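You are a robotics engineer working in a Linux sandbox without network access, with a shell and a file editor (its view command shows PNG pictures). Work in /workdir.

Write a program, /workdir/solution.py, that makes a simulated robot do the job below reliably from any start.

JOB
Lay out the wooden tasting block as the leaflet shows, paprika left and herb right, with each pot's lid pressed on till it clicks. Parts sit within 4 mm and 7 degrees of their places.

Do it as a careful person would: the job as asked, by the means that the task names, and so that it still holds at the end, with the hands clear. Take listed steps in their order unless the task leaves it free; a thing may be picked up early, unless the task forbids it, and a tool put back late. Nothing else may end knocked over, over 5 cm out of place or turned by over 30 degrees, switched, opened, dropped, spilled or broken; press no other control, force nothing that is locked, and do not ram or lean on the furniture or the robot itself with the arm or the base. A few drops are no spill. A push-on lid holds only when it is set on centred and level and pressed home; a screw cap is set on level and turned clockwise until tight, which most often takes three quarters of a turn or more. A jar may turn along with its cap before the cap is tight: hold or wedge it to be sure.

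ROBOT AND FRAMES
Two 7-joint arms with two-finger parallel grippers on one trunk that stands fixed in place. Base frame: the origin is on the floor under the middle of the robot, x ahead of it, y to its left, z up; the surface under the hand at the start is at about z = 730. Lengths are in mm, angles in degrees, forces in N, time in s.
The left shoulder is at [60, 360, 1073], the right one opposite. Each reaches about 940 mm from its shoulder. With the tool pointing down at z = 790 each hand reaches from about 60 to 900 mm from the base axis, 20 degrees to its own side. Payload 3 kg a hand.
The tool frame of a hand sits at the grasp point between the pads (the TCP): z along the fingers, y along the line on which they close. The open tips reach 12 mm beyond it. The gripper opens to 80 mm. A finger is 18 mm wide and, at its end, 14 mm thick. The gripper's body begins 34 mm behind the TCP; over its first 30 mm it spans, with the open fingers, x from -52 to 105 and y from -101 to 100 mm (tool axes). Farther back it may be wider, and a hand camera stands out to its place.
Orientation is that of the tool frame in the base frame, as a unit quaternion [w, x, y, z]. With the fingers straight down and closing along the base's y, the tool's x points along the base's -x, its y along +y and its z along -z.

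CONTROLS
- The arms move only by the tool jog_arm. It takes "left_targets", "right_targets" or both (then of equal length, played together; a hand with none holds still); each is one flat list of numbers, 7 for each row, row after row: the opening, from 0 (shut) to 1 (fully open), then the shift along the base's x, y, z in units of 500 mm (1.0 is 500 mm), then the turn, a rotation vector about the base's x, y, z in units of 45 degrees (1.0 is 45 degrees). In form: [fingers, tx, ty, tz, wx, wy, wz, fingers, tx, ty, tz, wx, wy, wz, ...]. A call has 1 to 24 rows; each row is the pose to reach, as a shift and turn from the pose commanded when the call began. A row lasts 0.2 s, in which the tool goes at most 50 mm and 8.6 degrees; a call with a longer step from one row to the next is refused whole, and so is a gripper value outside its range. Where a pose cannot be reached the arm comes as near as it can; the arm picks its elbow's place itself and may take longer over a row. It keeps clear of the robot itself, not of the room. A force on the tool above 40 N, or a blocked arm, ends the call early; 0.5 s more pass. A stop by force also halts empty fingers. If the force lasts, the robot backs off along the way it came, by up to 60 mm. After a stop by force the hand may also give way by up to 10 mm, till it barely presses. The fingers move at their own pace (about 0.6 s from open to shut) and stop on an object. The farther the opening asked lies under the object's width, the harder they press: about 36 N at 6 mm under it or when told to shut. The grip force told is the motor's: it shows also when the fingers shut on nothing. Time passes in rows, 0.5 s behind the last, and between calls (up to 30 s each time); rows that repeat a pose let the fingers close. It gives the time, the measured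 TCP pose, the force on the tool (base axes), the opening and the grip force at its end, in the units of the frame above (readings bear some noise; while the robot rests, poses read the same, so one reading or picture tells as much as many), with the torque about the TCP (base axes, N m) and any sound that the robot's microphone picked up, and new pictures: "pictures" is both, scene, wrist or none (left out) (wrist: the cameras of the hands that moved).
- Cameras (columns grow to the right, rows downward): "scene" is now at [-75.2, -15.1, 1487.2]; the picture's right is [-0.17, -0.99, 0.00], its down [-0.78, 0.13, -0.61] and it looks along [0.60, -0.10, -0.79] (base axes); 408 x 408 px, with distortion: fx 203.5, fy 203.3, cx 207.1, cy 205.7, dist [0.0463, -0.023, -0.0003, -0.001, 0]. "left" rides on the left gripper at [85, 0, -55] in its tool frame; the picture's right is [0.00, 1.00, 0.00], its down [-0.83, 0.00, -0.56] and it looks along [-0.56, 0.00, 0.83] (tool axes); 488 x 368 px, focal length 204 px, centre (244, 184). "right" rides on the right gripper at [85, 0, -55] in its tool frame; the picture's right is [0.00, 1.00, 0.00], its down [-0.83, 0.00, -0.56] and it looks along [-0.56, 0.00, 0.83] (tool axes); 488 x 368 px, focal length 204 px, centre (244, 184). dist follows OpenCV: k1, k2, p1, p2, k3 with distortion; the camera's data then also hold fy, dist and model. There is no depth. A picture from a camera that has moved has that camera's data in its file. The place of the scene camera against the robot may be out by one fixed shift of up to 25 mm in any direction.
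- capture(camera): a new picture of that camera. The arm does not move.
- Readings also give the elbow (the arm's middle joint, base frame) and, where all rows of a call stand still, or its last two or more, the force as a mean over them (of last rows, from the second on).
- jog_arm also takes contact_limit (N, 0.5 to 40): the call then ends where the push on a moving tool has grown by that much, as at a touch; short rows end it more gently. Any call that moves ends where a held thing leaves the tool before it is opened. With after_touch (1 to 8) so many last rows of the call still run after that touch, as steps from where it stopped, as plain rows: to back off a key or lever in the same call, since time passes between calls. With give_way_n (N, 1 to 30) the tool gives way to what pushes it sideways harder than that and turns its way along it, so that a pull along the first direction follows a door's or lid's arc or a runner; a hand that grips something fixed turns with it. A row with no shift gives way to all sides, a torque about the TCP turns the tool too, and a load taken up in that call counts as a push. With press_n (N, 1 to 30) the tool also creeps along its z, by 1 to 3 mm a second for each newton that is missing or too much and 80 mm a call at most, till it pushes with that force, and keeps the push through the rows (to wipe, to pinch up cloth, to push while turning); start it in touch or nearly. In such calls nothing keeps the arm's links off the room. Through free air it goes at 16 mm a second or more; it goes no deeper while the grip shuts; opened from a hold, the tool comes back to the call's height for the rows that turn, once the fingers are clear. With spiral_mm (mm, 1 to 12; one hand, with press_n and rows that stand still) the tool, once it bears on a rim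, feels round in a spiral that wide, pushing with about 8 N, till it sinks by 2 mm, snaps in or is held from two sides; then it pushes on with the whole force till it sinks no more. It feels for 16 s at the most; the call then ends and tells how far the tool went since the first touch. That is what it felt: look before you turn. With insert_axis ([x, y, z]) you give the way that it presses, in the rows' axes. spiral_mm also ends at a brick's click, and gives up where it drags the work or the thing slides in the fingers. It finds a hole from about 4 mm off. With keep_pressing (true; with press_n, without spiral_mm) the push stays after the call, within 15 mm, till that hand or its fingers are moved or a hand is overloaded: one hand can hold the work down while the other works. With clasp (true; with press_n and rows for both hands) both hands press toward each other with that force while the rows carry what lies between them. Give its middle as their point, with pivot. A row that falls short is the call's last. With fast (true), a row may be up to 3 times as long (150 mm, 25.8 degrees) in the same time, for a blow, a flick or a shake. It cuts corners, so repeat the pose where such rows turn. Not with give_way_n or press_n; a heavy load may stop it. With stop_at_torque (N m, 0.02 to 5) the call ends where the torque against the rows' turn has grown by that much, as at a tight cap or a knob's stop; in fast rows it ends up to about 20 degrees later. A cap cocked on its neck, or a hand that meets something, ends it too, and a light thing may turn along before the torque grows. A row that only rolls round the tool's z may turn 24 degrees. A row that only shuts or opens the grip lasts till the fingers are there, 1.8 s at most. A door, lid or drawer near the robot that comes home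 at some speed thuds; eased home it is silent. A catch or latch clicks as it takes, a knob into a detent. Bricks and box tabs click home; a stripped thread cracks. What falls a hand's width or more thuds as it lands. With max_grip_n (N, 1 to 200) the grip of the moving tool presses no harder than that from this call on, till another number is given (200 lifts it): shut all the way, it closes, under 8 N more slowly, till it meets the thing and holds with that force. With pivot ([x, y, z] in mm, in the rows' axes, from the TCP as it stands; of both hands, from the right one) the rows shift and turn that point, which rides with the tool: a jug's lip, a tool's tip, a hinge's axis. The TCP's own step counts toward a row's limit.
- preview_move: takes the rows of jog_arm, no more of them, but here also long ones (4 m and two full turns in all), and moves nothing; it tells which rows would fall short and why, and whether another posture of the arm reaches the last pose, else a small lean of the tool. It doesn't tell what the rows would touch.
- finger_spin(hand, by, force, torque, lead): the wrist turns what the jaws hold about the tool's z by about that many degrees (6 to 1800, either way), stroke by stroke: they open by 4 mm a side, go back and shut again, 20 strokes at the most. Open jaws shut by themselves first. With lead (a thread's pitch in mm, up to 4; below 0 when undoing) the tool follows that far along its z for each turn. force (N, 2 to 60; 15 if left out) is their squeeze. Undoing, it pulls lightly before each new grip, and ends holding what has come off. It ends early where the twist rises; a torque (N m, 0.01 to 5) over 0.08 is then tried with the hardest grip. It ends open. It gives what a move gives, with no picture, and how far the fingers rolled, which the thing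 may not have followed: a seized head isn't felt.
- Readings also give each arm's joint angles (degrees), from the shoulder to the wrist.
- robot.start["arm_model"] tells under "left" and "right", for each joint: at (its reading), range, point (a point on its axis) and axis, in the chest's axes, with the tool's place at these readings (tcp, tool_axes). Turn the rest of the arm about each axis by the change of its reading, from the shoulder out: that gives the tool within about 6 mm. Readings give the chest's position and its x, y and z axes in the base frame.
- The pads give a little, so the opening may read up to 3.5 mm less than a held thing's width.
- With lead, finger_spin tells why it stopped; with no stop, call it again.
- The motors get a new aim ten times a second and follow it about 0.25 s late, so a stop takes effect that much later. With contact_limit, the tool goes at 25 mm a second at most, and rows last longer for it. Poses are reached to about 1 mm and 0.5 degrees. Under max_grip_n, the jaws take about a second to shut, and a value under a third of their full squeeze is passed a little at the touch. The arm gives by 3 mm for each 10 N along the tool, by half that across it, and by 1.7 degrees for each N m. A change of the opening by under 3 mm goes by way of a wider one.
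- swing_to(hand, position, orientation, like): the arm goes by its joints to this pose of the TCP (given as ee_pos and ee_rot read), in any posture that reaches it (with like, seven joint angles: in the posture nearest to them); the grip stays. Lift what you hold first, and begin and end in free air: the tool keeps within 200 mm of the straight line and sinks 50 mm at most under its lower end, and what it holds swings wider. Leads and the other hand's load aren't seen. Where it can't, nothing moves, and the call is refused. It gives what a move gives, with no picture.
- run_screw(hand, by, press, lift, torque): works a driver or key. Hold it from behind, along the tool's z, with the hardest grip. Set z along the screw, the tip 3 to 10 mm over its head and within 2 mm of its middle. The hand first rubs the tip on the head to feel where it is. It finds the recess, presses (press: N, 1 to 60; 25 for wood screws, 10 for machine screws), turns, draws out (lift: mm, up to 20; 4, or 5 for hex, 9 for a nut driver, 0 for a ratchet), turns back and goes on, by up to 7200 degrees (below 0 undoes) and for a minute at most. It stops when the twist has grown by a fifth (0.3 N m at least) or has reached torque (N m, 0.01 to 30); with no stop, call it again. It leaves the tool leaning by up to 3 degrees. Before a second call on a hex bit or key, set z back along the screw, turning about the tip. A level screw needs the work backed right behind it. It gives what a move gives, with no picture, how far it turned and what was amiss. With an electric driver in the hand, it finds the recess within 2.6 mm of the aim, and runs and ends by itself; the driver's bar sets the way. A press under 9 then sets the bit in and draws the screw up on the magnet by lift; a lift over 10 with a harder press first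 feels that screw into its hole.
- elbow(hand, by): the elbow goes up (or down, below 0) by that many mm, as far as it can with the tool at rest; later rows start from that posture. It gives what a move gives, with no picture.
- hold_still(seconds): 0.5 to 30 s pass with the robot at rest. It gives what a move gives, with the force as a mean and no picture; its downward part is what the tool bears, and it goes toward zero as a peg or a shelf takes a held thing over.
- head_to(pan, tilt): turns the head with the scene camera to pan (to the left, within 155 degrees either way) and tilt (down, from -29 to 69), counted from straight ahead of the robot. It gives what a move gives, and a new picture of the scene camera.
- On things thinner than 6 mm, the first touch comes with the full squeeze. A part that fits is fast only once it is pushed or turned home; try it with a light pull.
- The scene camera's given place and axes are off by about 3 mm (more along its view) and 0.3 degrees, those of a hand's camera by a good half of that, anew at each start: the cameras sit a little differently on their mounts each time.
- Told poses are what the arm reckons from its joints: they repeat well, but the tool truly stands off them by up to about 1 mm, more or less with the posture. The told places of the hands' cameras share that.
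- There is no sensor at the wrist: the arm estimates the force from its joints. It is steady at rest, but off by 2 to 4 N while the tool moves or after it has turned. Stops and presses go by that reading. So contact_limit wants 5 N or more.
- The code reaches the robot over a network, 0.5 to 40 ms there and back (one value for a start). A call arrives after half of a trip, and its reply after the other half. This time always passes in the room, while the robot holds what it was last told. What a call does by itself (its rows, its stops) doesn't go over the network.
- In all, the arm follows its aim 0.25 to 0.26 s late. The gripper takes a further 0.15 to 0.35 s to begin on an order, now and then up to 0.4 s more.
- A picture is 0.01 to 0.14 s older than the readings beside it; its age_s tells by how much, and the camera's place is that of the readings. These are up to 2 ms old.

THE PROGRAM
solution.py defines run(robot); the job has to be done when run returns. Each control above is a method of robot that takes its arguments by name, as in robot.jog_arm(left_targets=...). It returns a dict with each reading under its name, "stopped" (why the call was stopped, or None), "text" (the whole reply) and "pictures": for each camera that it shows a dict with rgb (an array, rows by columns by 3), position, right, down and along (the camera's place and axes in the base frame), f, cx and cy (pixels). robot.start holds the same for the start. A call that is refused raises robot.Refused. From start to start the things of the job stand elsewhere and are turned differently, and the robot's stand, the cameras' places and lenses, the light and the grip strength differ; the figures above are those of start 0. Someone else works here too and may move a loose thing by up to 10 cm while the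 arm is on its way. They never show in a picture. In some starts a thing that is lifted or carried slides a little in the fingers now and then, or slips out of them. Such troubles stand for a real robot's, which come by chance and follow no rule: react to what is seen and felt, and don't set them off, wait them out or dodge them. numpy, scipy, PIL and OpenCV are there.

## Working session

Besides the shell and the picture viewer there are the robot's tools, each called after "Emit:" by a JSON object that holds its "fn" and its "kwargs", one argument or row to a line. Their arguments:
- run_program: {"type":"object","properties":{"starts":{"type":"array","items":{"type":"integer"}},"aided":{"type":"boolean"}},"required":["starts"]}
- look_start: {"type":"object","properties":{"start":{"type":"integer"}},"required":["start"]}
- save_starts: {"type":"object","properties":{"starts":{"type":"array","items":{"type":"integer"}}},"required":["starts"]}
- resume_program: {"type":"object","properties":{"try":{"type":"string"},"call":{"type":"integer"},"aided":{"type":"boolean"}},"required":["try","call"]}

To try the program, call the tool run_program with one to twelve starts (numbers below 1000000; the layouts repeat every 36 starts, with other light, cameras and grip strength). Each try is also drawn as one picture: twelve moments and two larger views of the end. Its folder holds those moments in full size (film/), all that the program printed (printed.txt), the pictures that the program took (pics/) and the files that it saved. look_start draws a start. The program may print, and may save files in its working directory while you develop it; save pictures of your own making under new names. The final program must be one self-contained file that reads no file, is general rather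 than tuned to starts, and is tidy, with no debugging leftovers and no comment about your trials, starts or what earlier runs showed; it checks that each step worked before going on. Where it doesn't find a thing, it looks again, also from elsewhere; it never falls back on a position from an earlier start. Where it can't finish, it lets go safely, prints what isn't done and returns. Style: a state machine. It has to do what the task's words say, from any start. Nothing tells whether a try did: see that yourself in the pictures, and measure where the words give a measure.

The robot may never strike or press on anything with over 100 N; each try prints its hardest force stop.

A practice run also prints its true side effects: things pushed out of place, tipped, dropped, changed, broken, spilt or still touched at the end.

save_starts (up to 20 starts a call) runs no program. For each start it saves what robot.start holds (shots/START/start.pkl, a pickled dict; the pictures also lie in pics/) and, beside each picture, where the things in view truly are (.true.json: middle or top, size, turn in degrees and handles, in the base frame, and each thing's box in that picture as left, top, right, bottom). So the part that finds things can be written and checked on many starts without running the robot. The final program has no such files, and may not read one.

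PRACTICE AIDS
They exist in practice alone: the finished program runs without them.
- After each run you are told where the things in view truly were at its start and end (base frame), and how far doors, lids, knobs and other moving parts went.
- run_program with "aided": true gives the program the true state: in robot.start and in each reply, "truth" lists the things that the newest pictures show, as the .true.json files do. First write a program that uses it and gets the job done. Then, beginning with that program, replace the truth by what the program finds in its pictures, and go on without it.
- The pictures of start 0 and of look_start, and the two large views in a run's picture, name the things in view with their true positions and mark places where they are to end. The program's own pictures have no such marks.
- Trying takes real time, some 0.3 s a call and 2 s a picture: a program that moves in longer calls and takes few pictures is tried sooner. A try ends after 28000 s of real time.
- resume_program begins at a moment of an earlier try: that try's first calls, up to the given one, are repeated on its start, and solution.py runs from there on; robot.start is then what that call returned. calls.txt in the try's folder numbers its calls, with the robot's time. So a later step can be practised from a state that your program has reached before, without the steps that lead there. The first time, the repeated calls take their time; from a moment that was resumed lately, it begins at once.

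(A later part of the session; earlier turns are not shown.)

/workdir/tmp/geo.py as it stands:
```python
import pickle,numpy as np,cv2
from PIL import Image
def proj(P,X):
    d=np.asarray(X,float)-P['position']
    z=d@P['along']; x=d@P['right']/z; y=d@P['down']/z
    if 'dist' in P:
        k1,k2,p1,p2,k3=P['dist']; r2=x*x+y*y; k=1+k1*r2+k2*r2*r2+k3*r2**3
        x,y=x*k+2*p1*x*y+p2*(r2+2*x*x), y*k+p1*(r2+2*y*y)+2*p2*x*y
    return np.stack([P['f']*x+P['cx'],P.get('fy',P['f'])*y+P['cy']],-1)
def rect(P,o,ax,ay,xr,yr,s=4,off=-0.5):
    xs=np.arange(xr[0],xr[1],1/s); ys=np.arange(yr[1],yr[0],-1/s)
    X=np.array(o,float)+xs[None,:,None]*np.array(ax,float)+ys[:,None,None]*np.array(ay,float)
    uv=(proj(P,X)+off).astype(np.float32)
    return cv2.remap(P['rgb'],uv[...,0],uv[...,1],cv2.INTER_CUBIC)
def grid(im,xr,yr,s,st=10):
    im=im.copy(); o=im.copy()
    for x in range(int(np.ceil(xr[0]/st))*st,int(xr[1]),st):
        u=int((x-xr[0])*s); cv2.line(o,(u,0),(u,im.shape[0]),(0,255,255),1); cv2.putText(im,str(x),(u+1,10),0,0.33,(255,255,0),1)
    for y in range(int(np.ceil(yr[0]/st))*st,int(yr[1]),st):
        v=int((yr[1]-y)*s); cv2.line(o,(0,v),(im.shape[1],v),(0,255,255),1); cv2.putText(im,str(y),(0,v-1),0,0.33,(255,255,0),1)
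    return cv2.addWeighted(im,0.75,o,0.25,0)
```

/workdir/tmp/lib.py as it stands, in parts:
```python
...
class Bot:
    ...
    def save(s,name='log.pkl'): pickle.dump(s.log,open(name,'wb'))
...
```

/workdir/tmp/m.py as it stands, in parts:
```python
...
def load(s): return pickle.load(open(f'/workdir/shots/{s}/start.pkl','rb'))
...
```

View /workdir/tmp/w.png

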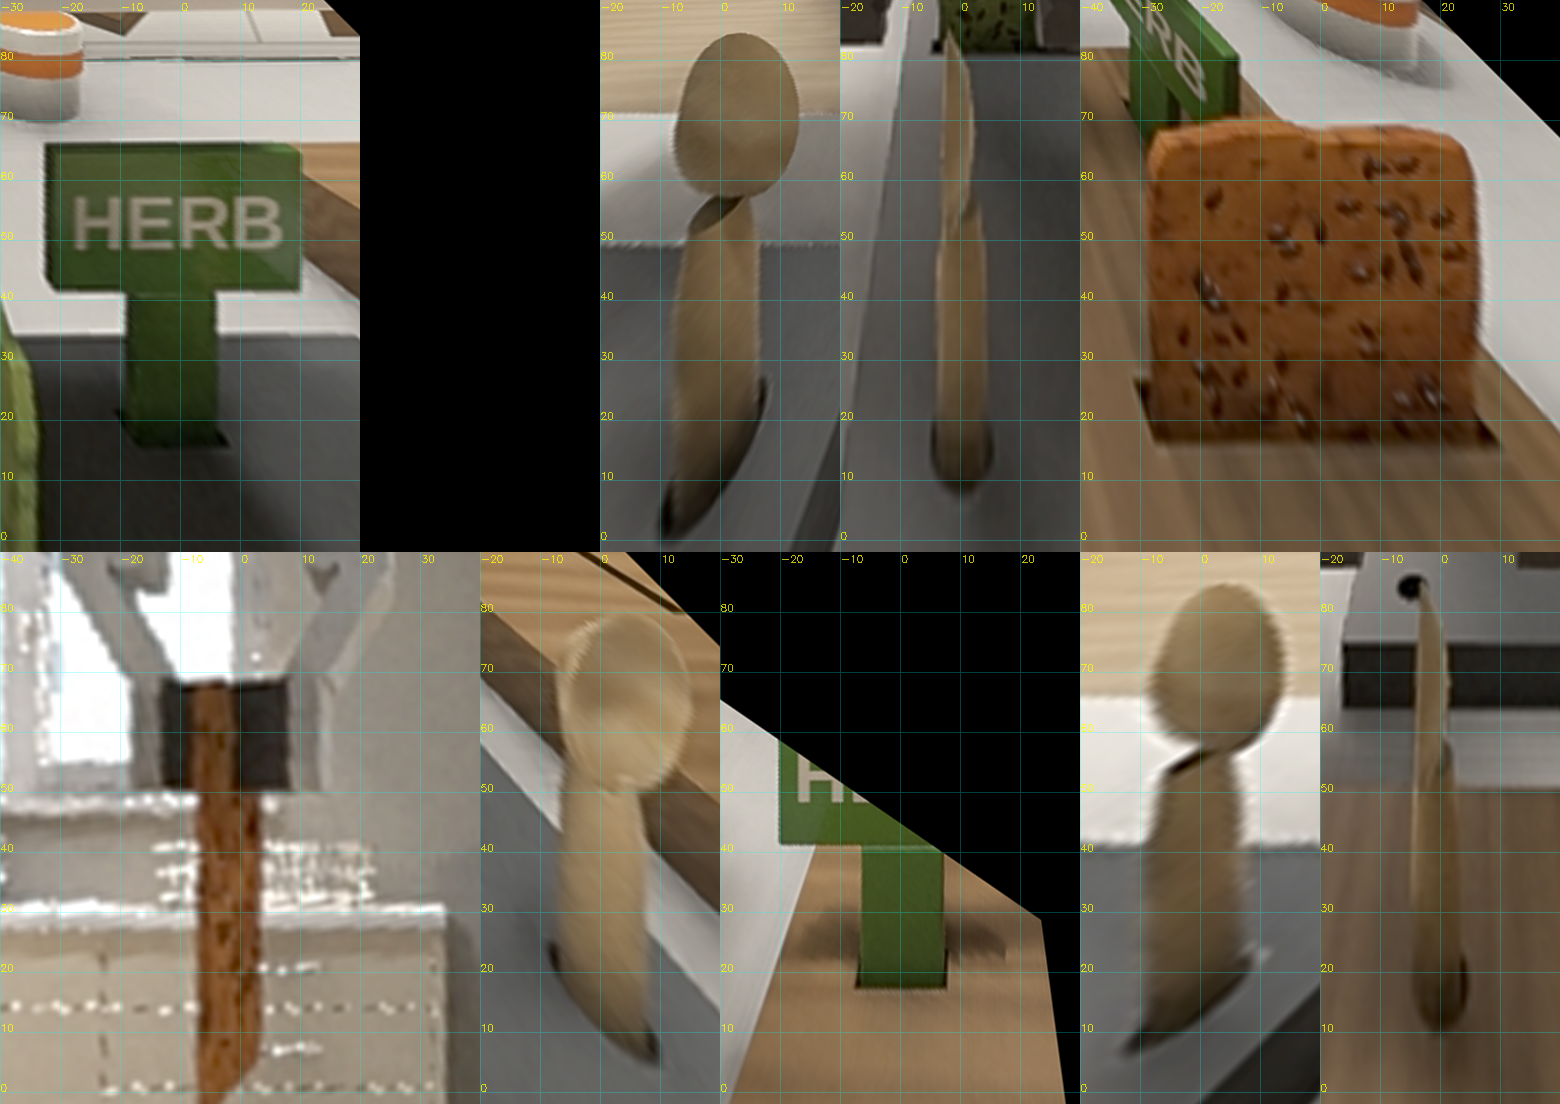

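```bash
mkdir -p /workdir/src; cd /workdir; cat > src/a_geometry.py <<'E'
"""Lay out the cracker tasting block as its leaflet shows.

Lengths are in mm and angles in degrees. A pose is a 4 x 4 matrix. A part's frame has its origin in the
middle of its foot; the frame of the block or of a holder has it in the middle of the top face, with x to
the right and y to the back as the leaflet draws them.
"""
from dataclasses import dataclass, field

import cv2
import numpy as np
from scipy.ndimage import gaussian_filter1d
from scipy.spatial.transform import Rotation

HANDS = ("left", "right")
FLAVOURS = ("paprika", "herb")

# ---------------------------------------------------------------------------------------------- the set

TABLE_Z, BOARD_Z = 730.0, 740.0
BOARD_SIZE = (720.0, 320.0)
BLOCK_SIZE = (260.0, 150.0, 24.0)
HOLDER_SIZE = (170.0, 75.0, 20.0)
SIZES = {"cracker": (3.2, 54.0, 67.0), "sign": (42.0, 4.0, 64.0), "spoon": (21.0, 8.0, 82.0),
         "pot": (44.0, 44.0, 38.0), "lid": (51.0, 51.0, 12.0)}
ROUND = ("pot", "lid")

# Openings in the block's herb half (the paprika half mirrors it) and in a holder: x, y, width, length.
BLOCK_OPENINGS = {"cracker": [(22, 35, 4.6, 56.6), (48, 35, 4.6, 56.6), (74, 35, 4.6, 56.6)],
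                  "sign": [(108, 35, 15.2, 5.2)], "pot": [(45, -38, 45.7, 45.7)], "spoon": [(104, -38, 9.2, 9.2)]}
HOLDER_OPENINGS = {"cracker": [(-67, 0, 4.6, 56.6), (-39, 0, 4.6, 56.6), (-11, 0, 4.6, 56.6)],
                   "sign": [(34, 18, 15.2, 5.2)], "spoon": [(67, -18, 9.2, 9.2)]}
BLOCK_DEPTH = {"cracker": 18.0, "sign": 18.0, "spoon": 18.0, "pot": 14.0}
HOLDER_DEPTH = 16.0
LID_OVERLAP = 9.0

# The leaflet's steps after the first, which is the block itself.
STEPS = [("cracker", "paprika"), ("cracker", "herb"), ("sign", "paprika"), ("sign", "herb"), ("pot", "paprika"),
         ("pot", "herb"), ("lid", "paprika"), ("lid", "herb"), ("spoon", "paprika"), ("spoon", "herb")]


# ---------------------------------------------------------------------------------------------- poses

def turn(axis, angle):
    pose = np.eye(4)
    pose[:3, :3] = Rotation.from_euler(axis, angle, degrees=True).as_matrix()
    return pose


def shift(x=0.0, y=0.0, z=0.0):
    pose = np.eye(4)
    pose[:3, 3] = x, y, z
    return pose


def planar(x, y, z, yaw):
    return shift(x, y, z) @ turn("z", yaw)


def inverse(pose):
    return np.linalg.inv(pose)


def apply(pose, points):
    return np.asarray(points, float) @ pose[:3, :3].T + pose[:3, 3]


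def unit(vectors):
    return vectors / np.maximum(np.linalg.norm(vectors, axis=-1, keepdims=True), 1e-9)


def wrap(angle):
    return (angle + 180.0) % 360.0 - 180.0


def yaw_of(pose):
    return np.degrees(np.arctan2(pose[1, 0], pose[0, 0]))


def rotation_between(start, end):
    return Rotation.from_matrix(end[:3, :3] @ start[:3, :3].T).as_rotvec(degrees=True)


def distance(a, b):
    return float(np.linalg.norm(a[:3, 3] - b[:3, 3]))


def tool_pose(position, yaw=0.0, tilt=0.0):
    """Fingers down, with the camera behind them when facing along yaw; tilt swings the tips ahead."""
    return planar(*position, yaw) @ turn("y", 180.0 - tilt)


def tool_angles(pose):
    yaw = np.degrees(np.arctan2(-pose[0, 1], pose[1, 1]))
    fingers = turn("z", -yaw)[:3, :3] @ pose[:3, 2]
    return yaw, np.degrees(np.arctan2(fingers[0], -fingers[2]))


def box_points(low, high, spacing=5.0):
    """Points on the faces of a box."""
    axes = [np.linspace(a, b, int(np.ceil((b - a) / spacing)) + 1) for a, b in zip(low, high)]
    grid = np.stack(np.meshgrid(*axes, indexing="ij"), -1).reshape(-1, 3)
    return grid[(np.isclose(grid, low) | np.isclose(grid, high)).any(1)]


def cylinder_points(radius, low, high, spacing=4.0):
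    angles = np.linspace(0, 2 * np.pi, max(8, int(2 * np.pi * radius / spacing)), endpoint=False)
    ring = np.c_[np.cos(angles), np.sin(angles), np.zeros_like(angles)] * radius
    return np.vstack([ring + [0, 0, z] for z in np.linspace(low, high, int((high - low) / spacing) + 2)])


PART_POINTS = {
    "cracker": box_points((-1.6, -27, 0), (1.6, 27, 67), 4.0),
    "sign": np.vstack([box_points((-7, -2, 0), (7, 2, 40), 4.0), box_points((-21, -2, 40), (21, 2, 64), 4.0)]),
    "spoon": np.vstack([cylinder_points(4, 0, 54), box_points((-10.5, -4, 60), (10.5, 3, 76), 4.0),
                        box_points((-4, -4, 76), (4, 0, 82), 4.0)]),
    "pot": cylinder_points(22, 0, 38),
    "lid": cylinder_points(25.5, 0, 12),
}


def slab_points(size):
    return box_points((-size[0] / 2, -size[1] / 2, -size[2]), (size[0] / 2, size[1] / 2, 0), 7.0)


def leaflet_points():
    """The leaflet's leaning face, in the frame of the board that it stands behind."""
    across, up = np.meshgrid(np.linspace(-215, 215, 44), np.linspace(0, 1, 31))
    return np.c_[across.ravel(), 174 + 135 * up.ravel(), -10 + 268 * up.ravel()]


# ---------------------------------------------------------------------------------------------- the arms

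def gripper_boxes(opening):
    """The hand as boxes in the tool frame: low corners, high corners, and how many of them are fingers."""
    half = opening / 2
    fingers = [((-10, half, -8), (10, half + 14.5, 12)), ((-11, half + 6, -17), (11, half + 22, -8)),
               ((-13, half + 9, -34), (13, half + 28, -17))]
    fingers += [((a[0], -b[1], a[2]), (b[0], -a[1], b[2])) for a, b in fingers]
    body = [((-19, -102, -52), (19, 102, -34)), ((-31, -105, -125), (31, 105, -50)),
            ((72, -19, -86), (108, 19, -46)), ((25, -9, -102), (80, 9, -64)), ((-54, -19, -88), (-28, 19, -42)),
            ((-75, -75, -270), (75, 75, -115))]
    low, high = np.array(fingers + body, float).transpose(1, 0, 2)
    return low, high, len(fingers)


def box_gaps(points, low, high):
    """The distance from each box to the nearest point."""
    if not len(points):
        return np.full(len(low), np.inf)
    outside = np.maximum(low[:, None] - points, points - high[:, None])
    return (np.linalg.norm(np.maximum(outside, 0), axis=2) + np.minimum(outside.max(2), 0)).min(1)


def gripper_gaps(pose, opening, points, floor):
    """The room that the fingers and the body of a hand leave to the points, and the body to the floor."""
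    low, high, count = gripper_boxes(opening)
    local = apply(inverse(pose), points)
    gaps = box_gaps(local[(np.abs(local[:, :2]) < 140).all(1) & (local[:, 2] < 45)], low, high)
    up = pose[2, :3]
    lowest = pose[2, 3] + np.minimum(low * up, high * up).sum(1)
    return gaps[:count].min(), min(gaps[count:].min(), lowest[count:].min() - floor)


class Kinematics:
    """One arm's joints. Postures keep the elbow swung inward, away from the walls and shelves."""

    SWIVEL = 22.0

    def __init__(self, model, chest):
        self.rest = np.array(model["at"], float)
        self.limits = np.array(model["range"], float)
        self.points = apply(chest, model["point"])
        self.axes = unit(np.array(model["axis"], float) @ chest[:3, :3].T)
        self.tool = shift(*apply(chest, model["tcp"]))
        self.tool[:3, :3] = chest[:3, :3] @ Rotation.from_matrix(np.array(model["tool_axes"]).T).as_matrix()
        self.shoulder = self.points[0]
        self.inward = -np.sign(self.shoulder[1])
        self.solved = {}

    def forward(self, joints):
        """The tool's pose, and each joint's point and axis."""
        turns = Rotation.from_rotvec(self.axes * (joints - self.rest)[:, None], degrees=True).as_matrix()
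        chain, link = np.eye(4), np.eye(4)
        points, axes = np.empty((7, 3)), np.empty((7, 3))
        for i, (point, rotation) in enumerate(zip(self.points, turns)):
            points[i], axes[i] = chain[:3, :3] @ point + chain[:3, 3], chain[:3, :3] @ self.axes[i]
            link[:3, :3], link[:3, 3] = rotation, point - rotation @ point
            chain = chain @ link
        return chain @ self.tool, points, axes

    def elbow_axes(self, wrist):
        along = unit(wrist - self.shoulder)
        side = unit(np.cross([0, 0, 1.0], along))
        return side * self.inward, np.cross(along, side)

    def swivel(self, joints):
        _, points, _ = self.forward(joints)
        side, up = self.elbow_axes(points[4])
        return np.degrees(np.arctan2((points[3] - self.shoulder) @ side, (points[3] - self.shoulder) @ up))

    def solve(self, pose):
        """Joint angles for a pose, or None where it is out of reach."""
        key = tuple(np.round(np.r_[pose[:3, 3], 100 * pose[:3, 2]]))
        if key not in self.solved:
            self.solved[key] = self.aim(pose[:3, 3], pose[:3, 2])
        if self.solved[key] is None:
            return None
        joints = self.solved[key].copy()
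        reached, _, axes = self.forward(joints)
        middle = self.limits[6].mean()
        joints[6] = middle + wrap(joints[6] + rotation_between(reached, pose) @ axes[6] - middle)
        return joints

    def aim(self, position, direction):
        """The first six joints bring the fingers to a position and direction; the last only rolls them."""
        ahead = position - self.shoulder
        bearing = np.degrees(np.arctan2(ahead[1] * self.inward, ahead[0]))
        joints = np.array([bearing + 35, 40, -40, 100, 25, 55, 0], float)
        swivel = np.radians(self.SWIVEL)
        for _ in range(40):
            pose, points, axes = self.forward(joints)
            side, up = self.elbow_axes(points[4])
            normal = side * np.cos(swivel) - up * np.sin(swivel)
            error = np.r_[(position - pose[:3, 3]) / 300, direction - pose[:3, 2],
                          (self.shoulder - points[3]) @ normal / 300]
            if np.abs(error).max() < 5e-4:
                return joints if joints[3] > 30 else None
            share = (points[3] - self.shoulder) @ (points[4] - self.shoulder) / np.sum((points[4] - self.shoulder) ** 2)
            moves = np.cross(axes, points[3] - points) * (np.arange(7) < 3)[:, None]
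            moves -= share * np.cross(axes, points[4] - points) * (np.arange(7) < 4)[:, None]
            jacobian = np.c_[np.cross(axes, pose[:3, 3] - points) / 300, np.cross(axes, pose[:3, 2]),
                             moves @ normal / 300][:6].T
            step = np.degrees(np.linalg.solve(jacobian.T @ jacobian + 1e-5 * np.eye(6), jacobian.T @ error))
            joints[:6] += step * min(1.0, 20.0 / np.abs(step).max())
        return None

    def strain(self, pose):
        """What a pose costs: nothing when it is easy, more near a limit, infinity when out of reach."""
        joints = self.solve(pose)
        if joints is None:
            return np.inf
        slack = np.minimum(joints - self.limits[:, 0], self.limits[:, 1] - joints).min()
        if slack < 7 or joints[3] < 42:
            return np.inf
        return max(0.0, 20 - slack) * 0.5 + max(0.0, 62 - joints[3]) * 0.8
E
cat > tmp/truth.py <<'E'
import json,pickle,numpy as np
def things(s):
    T={}; seen=set()
    for c in ['scene','left','right']:
        for t in json.load(open(f'/workdir/shots/{s}/pics/000_{c}.true.json'))['things']:
            k=(t['name'],tuple(t['centre']))
            if k in seen: continue
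            seen.add(k); T.setdefault(t['name'],[]).append(t)
    return T
E
cat > tmp/p0.py <<'E'
import sys,time; sys.path[:0]=['/workdir/src','/workdir/tmp']
from a_geometry import *
from truth import *
GZ={'cracker':59,'sign':56,'spoon':60,'pot':31,'lid':13}
OP={'cracker':(14,10),'sign':(16,12),'spoon':(22,18),'pot':(58,52),'lid':(64,58)}
t0=time.time()
for s in range(36):
    T=things(s); d=pickle.load(open(f'/workdir/shots/{s}/start.pkl','rb'))
    K={h:Kinematics(d['arm_model'][h],shift(*d['chest position'])) for h in HANDS}
    B=T['tasting block'][0]; B=planar(*B['centre'][:2],764,B['yaw'])
    H=[planar(*T[n][0]['centre'][:2],760,T[n][0]['yaw'])@shift(-34,-18) for n in('herb sign','paprika sign')]
    board=planar(*(H[0][:2,3]+H[1][:2,3])/2,740,yaw_of(H[0]))@shift(0,75)
    parts=[]
    for Hh,fl,sg in zip(H,(['herb','paprika','herb'],['paprika','herb','paprika']),('herb','paprika')):
        for o,f in zip(HOLDER_OPENINGS['cracker'],fl): parts.append(['cracker',f,Hh@shift(o[0],o[1],-16),0])
        parts.append(['sign',sg,Hh@shift(34,18,-16),0]); parts.append(['spoon',None,Hh@shift(67,-18,-16),0])
    for k,f,n in [('pot','paprika','paprika dip pot'),('pot','herb','herb dip pot'),('lid','paprika','orange pot lid'),('lid','herb','green pot lid')]:
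        parts.append([k,f,planar(*T[n][0]['centre'][:2],740,0),0])
    fixed=np.vstack([apply(B,slab_points(BLOCK_SIZE)),apply(board,leaflet_points())]+[apply(h,slab_points(HOLDER_SIZE)) for h in H])
    out=[]
    for kind,fl in STEPS:
        sgn=-1 if fl=='paprika' else 1
        for o in BLOCK_OPENINGS['pot' if kind=='lid' else kind]:
            goal=B@shift(sgn*o[0],o[1],-BLOCK_DEPTH[kind] if kind!='lid' else -14+38-9)
            best=None
            for p in parts:
                if p[0]!=kind or p[1] not in(fl,None) or p[3]: continue
                pts=np.vstack([fixed]+[apply(q[2],PART_POINTS[q[0]]) for q in parts if q is not p and not(kind=='lid' and q[0]=='pot' and q[1]==fl and q[3])])
                def cost(h,pose,op):
                    f,b=gripper_gaps(pose,op,pts,740)
                    if f<1.5 or b<5: return np.inf
                    return max(0,12-b)+K[h].strain(pose)+K[h].strain(shift(0,0,900-pose[2,3])@pose)*0.3
                for tilt in (0,10,-10,20,-20,30,-30,37,-37):
                  if best and best[0]<abs(tilt): break
                  for h in HANDS:
                    z=GZ[kind]+(12*np.cos(np.radians(tilt))+10*abs(np.sin(np.radians(tilt)))-12 if kind=='lid' else 0)
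                    if kind in ROUND:
                        a=min((cost(h,tool_pose(p[2][:3,3]+[0,0,z],y,tilt),OP[kind][0]),y) for y in range(0,360,20))
                        if a[0]==np.inf: continue
                        b=min((cost(h,goal@tool_pose([0,0,z],y,tilt),OP[kind][1]),y) for y in range(0,360,20))
                        c=[(a[0]+b[0]+abs(tilt),h,tilt,(a[1],b[1]),p)]
                    else:
                        c=[(cost(h,p[2]@tool_pose([0,0,z],y,tilt),OP[kind][0])+cost(h,goal@tool_pose([0,0,z],y,tilt),OP[kind][1])+abs(tilt),h,tilt,y,p) for y in((90,270) if kind=='cracker' else (0,180))]
                    for x in c:
                        if x[0]<np.inf and(best is None or x[0]<best[0]): best=x
            if best is None:
                out.append(f'{kind[:2]}{fl[0]}:NONE'); p=[p for p in parts if p[0]==kind and p[1] in(fl,None) and not p[3]][0]
            else:
                p=best[4]; out.append(f'{kind[:2]}{fl[0]}:{best[1][0].upper()}{best[2] or ""}'+(f'({best[0]-abs(best[2]):.0f})' if best[0]-abs(best[2])>5 else ''))
            p[2]=goal; p[3]=1
    print(s,*out,flush=True)
print(time.time()-t0)
E
python3 tmp/p0.py
```

```text
0 crp:NONE crp:NONE crp:NONE crh:R crh:NONE crh:NONE sip:R sih:R pop:R10(9) poh:R lip:R10 lih:L10 spp:R sph:R
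1 crp:NONE crp:NONE crp:NONE crh:L crh:NONE crh:NONE sip:R sih:R(10) pop:L30(5) poh:R20 lip:R lih:L10 spp:L sph:R
2 crp:NONE crp:NONE crp:NONE crh:R crh:NONE crh:NONE sip:R sih:R(10) pop:L30(8) poh:R lip:R10(7) lih:L10 spp:L sph:R
3 crp:NONE crp:NONE crp:NONE crh:L crh:NONE crh:NONE sip:R sih:L pop:L poh:R lip:R lih:L spp:L sph:R
4 crp:NONE crp:NONE crp:NONE crh:R crh:NONE crh:NONE sip:R sih:R pop:R(6) poh:R lip:R lih:L20 spp:L sph:R
5 crp:NONE crp:NONE crp:NONE crh:L crh:NONE crh:NONE sip:R sih:R pop:L-20 poh:R lip:R(5) lih:L20(22) spp:L sph:R
6 crp:NONE crp:NONE crp:NONE crh:L crh:NONE crh:NONE sip:R sih:L pop:R poh:R lip:R lih:L10 spp:R sph:R
7 crp:NONE crp:NONE crp:NONE crh:L crh:NONE crh:NONE sip:R sih:L pop:L poh:R lip:R lih:L spp:L sph:R
8 crp:NONE crp:NONE crp:NONE crh:L crh:NONE crh:NONE sip:R sih:R pop:L10 poh:R lip:R lih:L spp:L sph:R
9 crp:NONE crp:NONE crp:NONE crh:R crh:NONE crh:NONE sip:R sih:R pop:L poh:R lip:R lih:L20 spp:L sph:R
10 crp:NONE crp:NONE crp:NONE crh:R crh:NONE crh:NONE sip:R sih:L-20(12) pop:NONE poh:R30 lip:R-30 lih:NONE spp:L sph:R10
11 crp:NONE crp:NONE crp:NONE crh:R crh:NONE crh:NONE sip:R sih:NONE pop:NONE poh:R30(7) lip:R20(11) lih:L10 spp:L sph:R
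12 crp:NONE crp:NONE crp:NONE crh:R crh:NONE crh:NONE sip:NONE sih:NONE pop:NONE poh:R-20(9) lip:R-30(6) lih:L20 spp:L sph:R
13 crp:NONE crp:NONE crp:NONE crh:L crh:NONE crh:NONE sip:R sih:L pop:L poh:R lip:R lih:L spp:R sph:R
14 crp:NONE crp:NONE crp:NONE crh:R crh:NONE crh:NONE sip:R10(9) sih:L pop:NONE poh:R lip:R lih:L spp:R20 sph:R
15 crp:NONE crp:NONE crp:NONE crh:R crh:NONE crh:NONE sip:R sih:R(8) pop:L poh:R-10 lip:R lih:L-30(5) spp:L sph:R
16 crp:NONE crp:NONE crp:NONE crh:R crh:NONE crh:NONE sip:R sih:R pop:R-30 poh:R10 lip:R20 lih:NONE spp:L sph:R
17 crp:NONE crp:NONE crp:NONE crh:R crh:NONE crh:NONE sip:R sih:L pop:R20(9) poh:R lip:R lih:NONE spp:R sph:R(8)
18 crp:NONE crp:NONE crp:NONE crh:L crh:NONE crh:NONE sip:R sih:L pop:L10 poh:R lip:R lih:L spp:R10 sph:R
19 crp:NONE crp:NONE crp:NONE crh:R crh:NONE crh:NONE sip:R sih:R pop:R-10 poh:R lip:R lih:L20(7) spp:L sph:R
20 crp:NONE crp:NONE crp:NONE crh:L crh:NONE crh:NONE sip:R sih:L pop:L10 poh:R(7) lip:NONE lih:L(9) spp:R sph:L
21 crp:NONE crp:NONE crp:NONE crh:R crh:NONE crh:NONE sip:R sih:R pop:L poh:R lip:R lih:L20 spp:L sph:R
22 crp:NONE crp:NONE crp:NONE crh:R crh:NONE crh:NONE sip:R sih:R pop:R-10 poh:R10 lip:R lih:NONE spp:R sph:R
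23 crp:NONE crp:NONE crp:NONE crh:L crh:NONE crh:NONE sip:R sih:R pop:L poh:R lip:R lih:L spp:L sph:R
24 crp:NONE crp:NONE crp:NONE crh:L crh:NONE crh:NONE sip:R sih:L pop:R poh:R lip:R lih:L spp:L sph:R
25 crp:NONE crp:NONE crp:NONE crh:R crh:NONE crh:NONE sip:R sih:L pop:L poh:R lip:R lih:L spp:L sph:R
26 crp:NONE crp:NONE crp:NONE crh:R crh:NONE crh:NONE sip:R sih:R pop:NONE poh:R-20 lip:R-30 lih:L-30 spp:L sph:R
27 crp:NONE crp:NONE crp:NONE crh:L crh:NONE crh:NONE sip:R sih:L pop:L(27) poh:R lip:R lih:R spp:R sph:R
28 crp:NONE crp:NONE crp:NONE crh:L crh:NONE crh:NONE sip:R sih:L pop:L10 poh:R lip:R lih:L20 spp:L sph:R
29 crp:NONE crp:NONE crp:NONE crh:R crh:NONE crh:NONE sip:R(12) sih:R pop:R10 poh:R10 lip:R lih:L20 spp:R10 sph:R
30 crp:NONE crp:NONE crp:NONE crh:R crh:NONE crh:NONE sip:R10(6) sih:L pop:L-37(15) poh:R lip:R lih:L-30 spp:R10 sph:R
31 crp:NONE crp:NONE crp:NONE crh:R crh:NONE crh:NONE sip:R sih:L pop:L10(9) poh:R10(6) lip:R lih:L10(8) spp:R sph:R
32 crp:NONE crp:NONE crp:NONE crh:R crh:NONE crh:NONE sip:R sih:L pop:R10 poh:R lip:R lih:L spp:R sph:R
33 crp:NONE crp:NONE crp:NONE crh:R crh:NONE crh:NONE sip:R sih:R pop:R20(16) poh:R lip:R20(7) lih:NONE spp:R sph:R-30(5)
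34 crp:NONE crp:NONE crp:NONE crh:R crh:NONE crh:NONE sip:R sih:R(10) pop:NONE poh:R10 lip:R lih:L-20 spp:L sph:R
35 crp:NONE crp:NONE crp:NONE crh:L crh:NONE crh:NONE sip:R sih:L pop:R poh:R lip:R lih:L spp:L sph:R
216.25234460830688
```

```bash
cd /workdir; python3 - <<'E'
import sys; sys.path.insert(0,'tmp')
from geo import *
L=pickle.load(open('runs/006_start20/log.pkl','rb'))
xr=(-600,600); yr=(-750,-300)
a=grid(rect(L[7],(0,0,1290),(1,0,0),(0,1,0),xr,yr,1.2),xr,yr,1.2,50)
L=pickle.load(open('runs/005_start4/log.pkl','rb'))
xr=(-700,500); yr=(-900,-450)
b=grid(rect(L[0],(0,0,1290),(1,0,0),(0,1,0),xr,yr,1.2),xr,yr,1.2,50)
xr=(200,1400); yr=(-800,500)
c=grid(rect(L[2],(0,0,730),(1,0,0),(0,1,0),xr,yr,.5),xr,yr,.5,100)
c=np.pad(c,((0,0),(0,a.shape[1]-c.shape[1]),(0,0)))
Image.fromarray(np.vstack([a,b,c])).save('tmp/w.png')
for s in(1,15,26,27):
    d=pickle.load(open(f'shots/{s}/start.pkl','rb')); print(s,d['left_joint angles'],d['right_joint angles'])
E
```

```text
1 [-32.8, -22.1, 0.0, 141.8, 0.0, 60.3, -32.7] [-21.9, -40.8, -36.4, 167.7, -29.9, 51.2, -31.3]
15 [20.8, 4.4, 5.0, 109.8, -0.6, 65.8, 25.9] [-23.2, -39.5, -33.8, 167.8, -27.5, 50.1, -31.9]
26 [-28.4, -22.5, 0.0, 141.1, 0.0, 61.4, -28.3] [-0.5, -26.1, 1.8, 150.4, 1.0, 55.8, 0.6]
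27 [-20.4, -20.7, -2.2, 144.0, -0.9, 56.8, -22.0] [-13.4, -27.7, -0.2, 144.4, -0.1, 63.4, -13.5]
```

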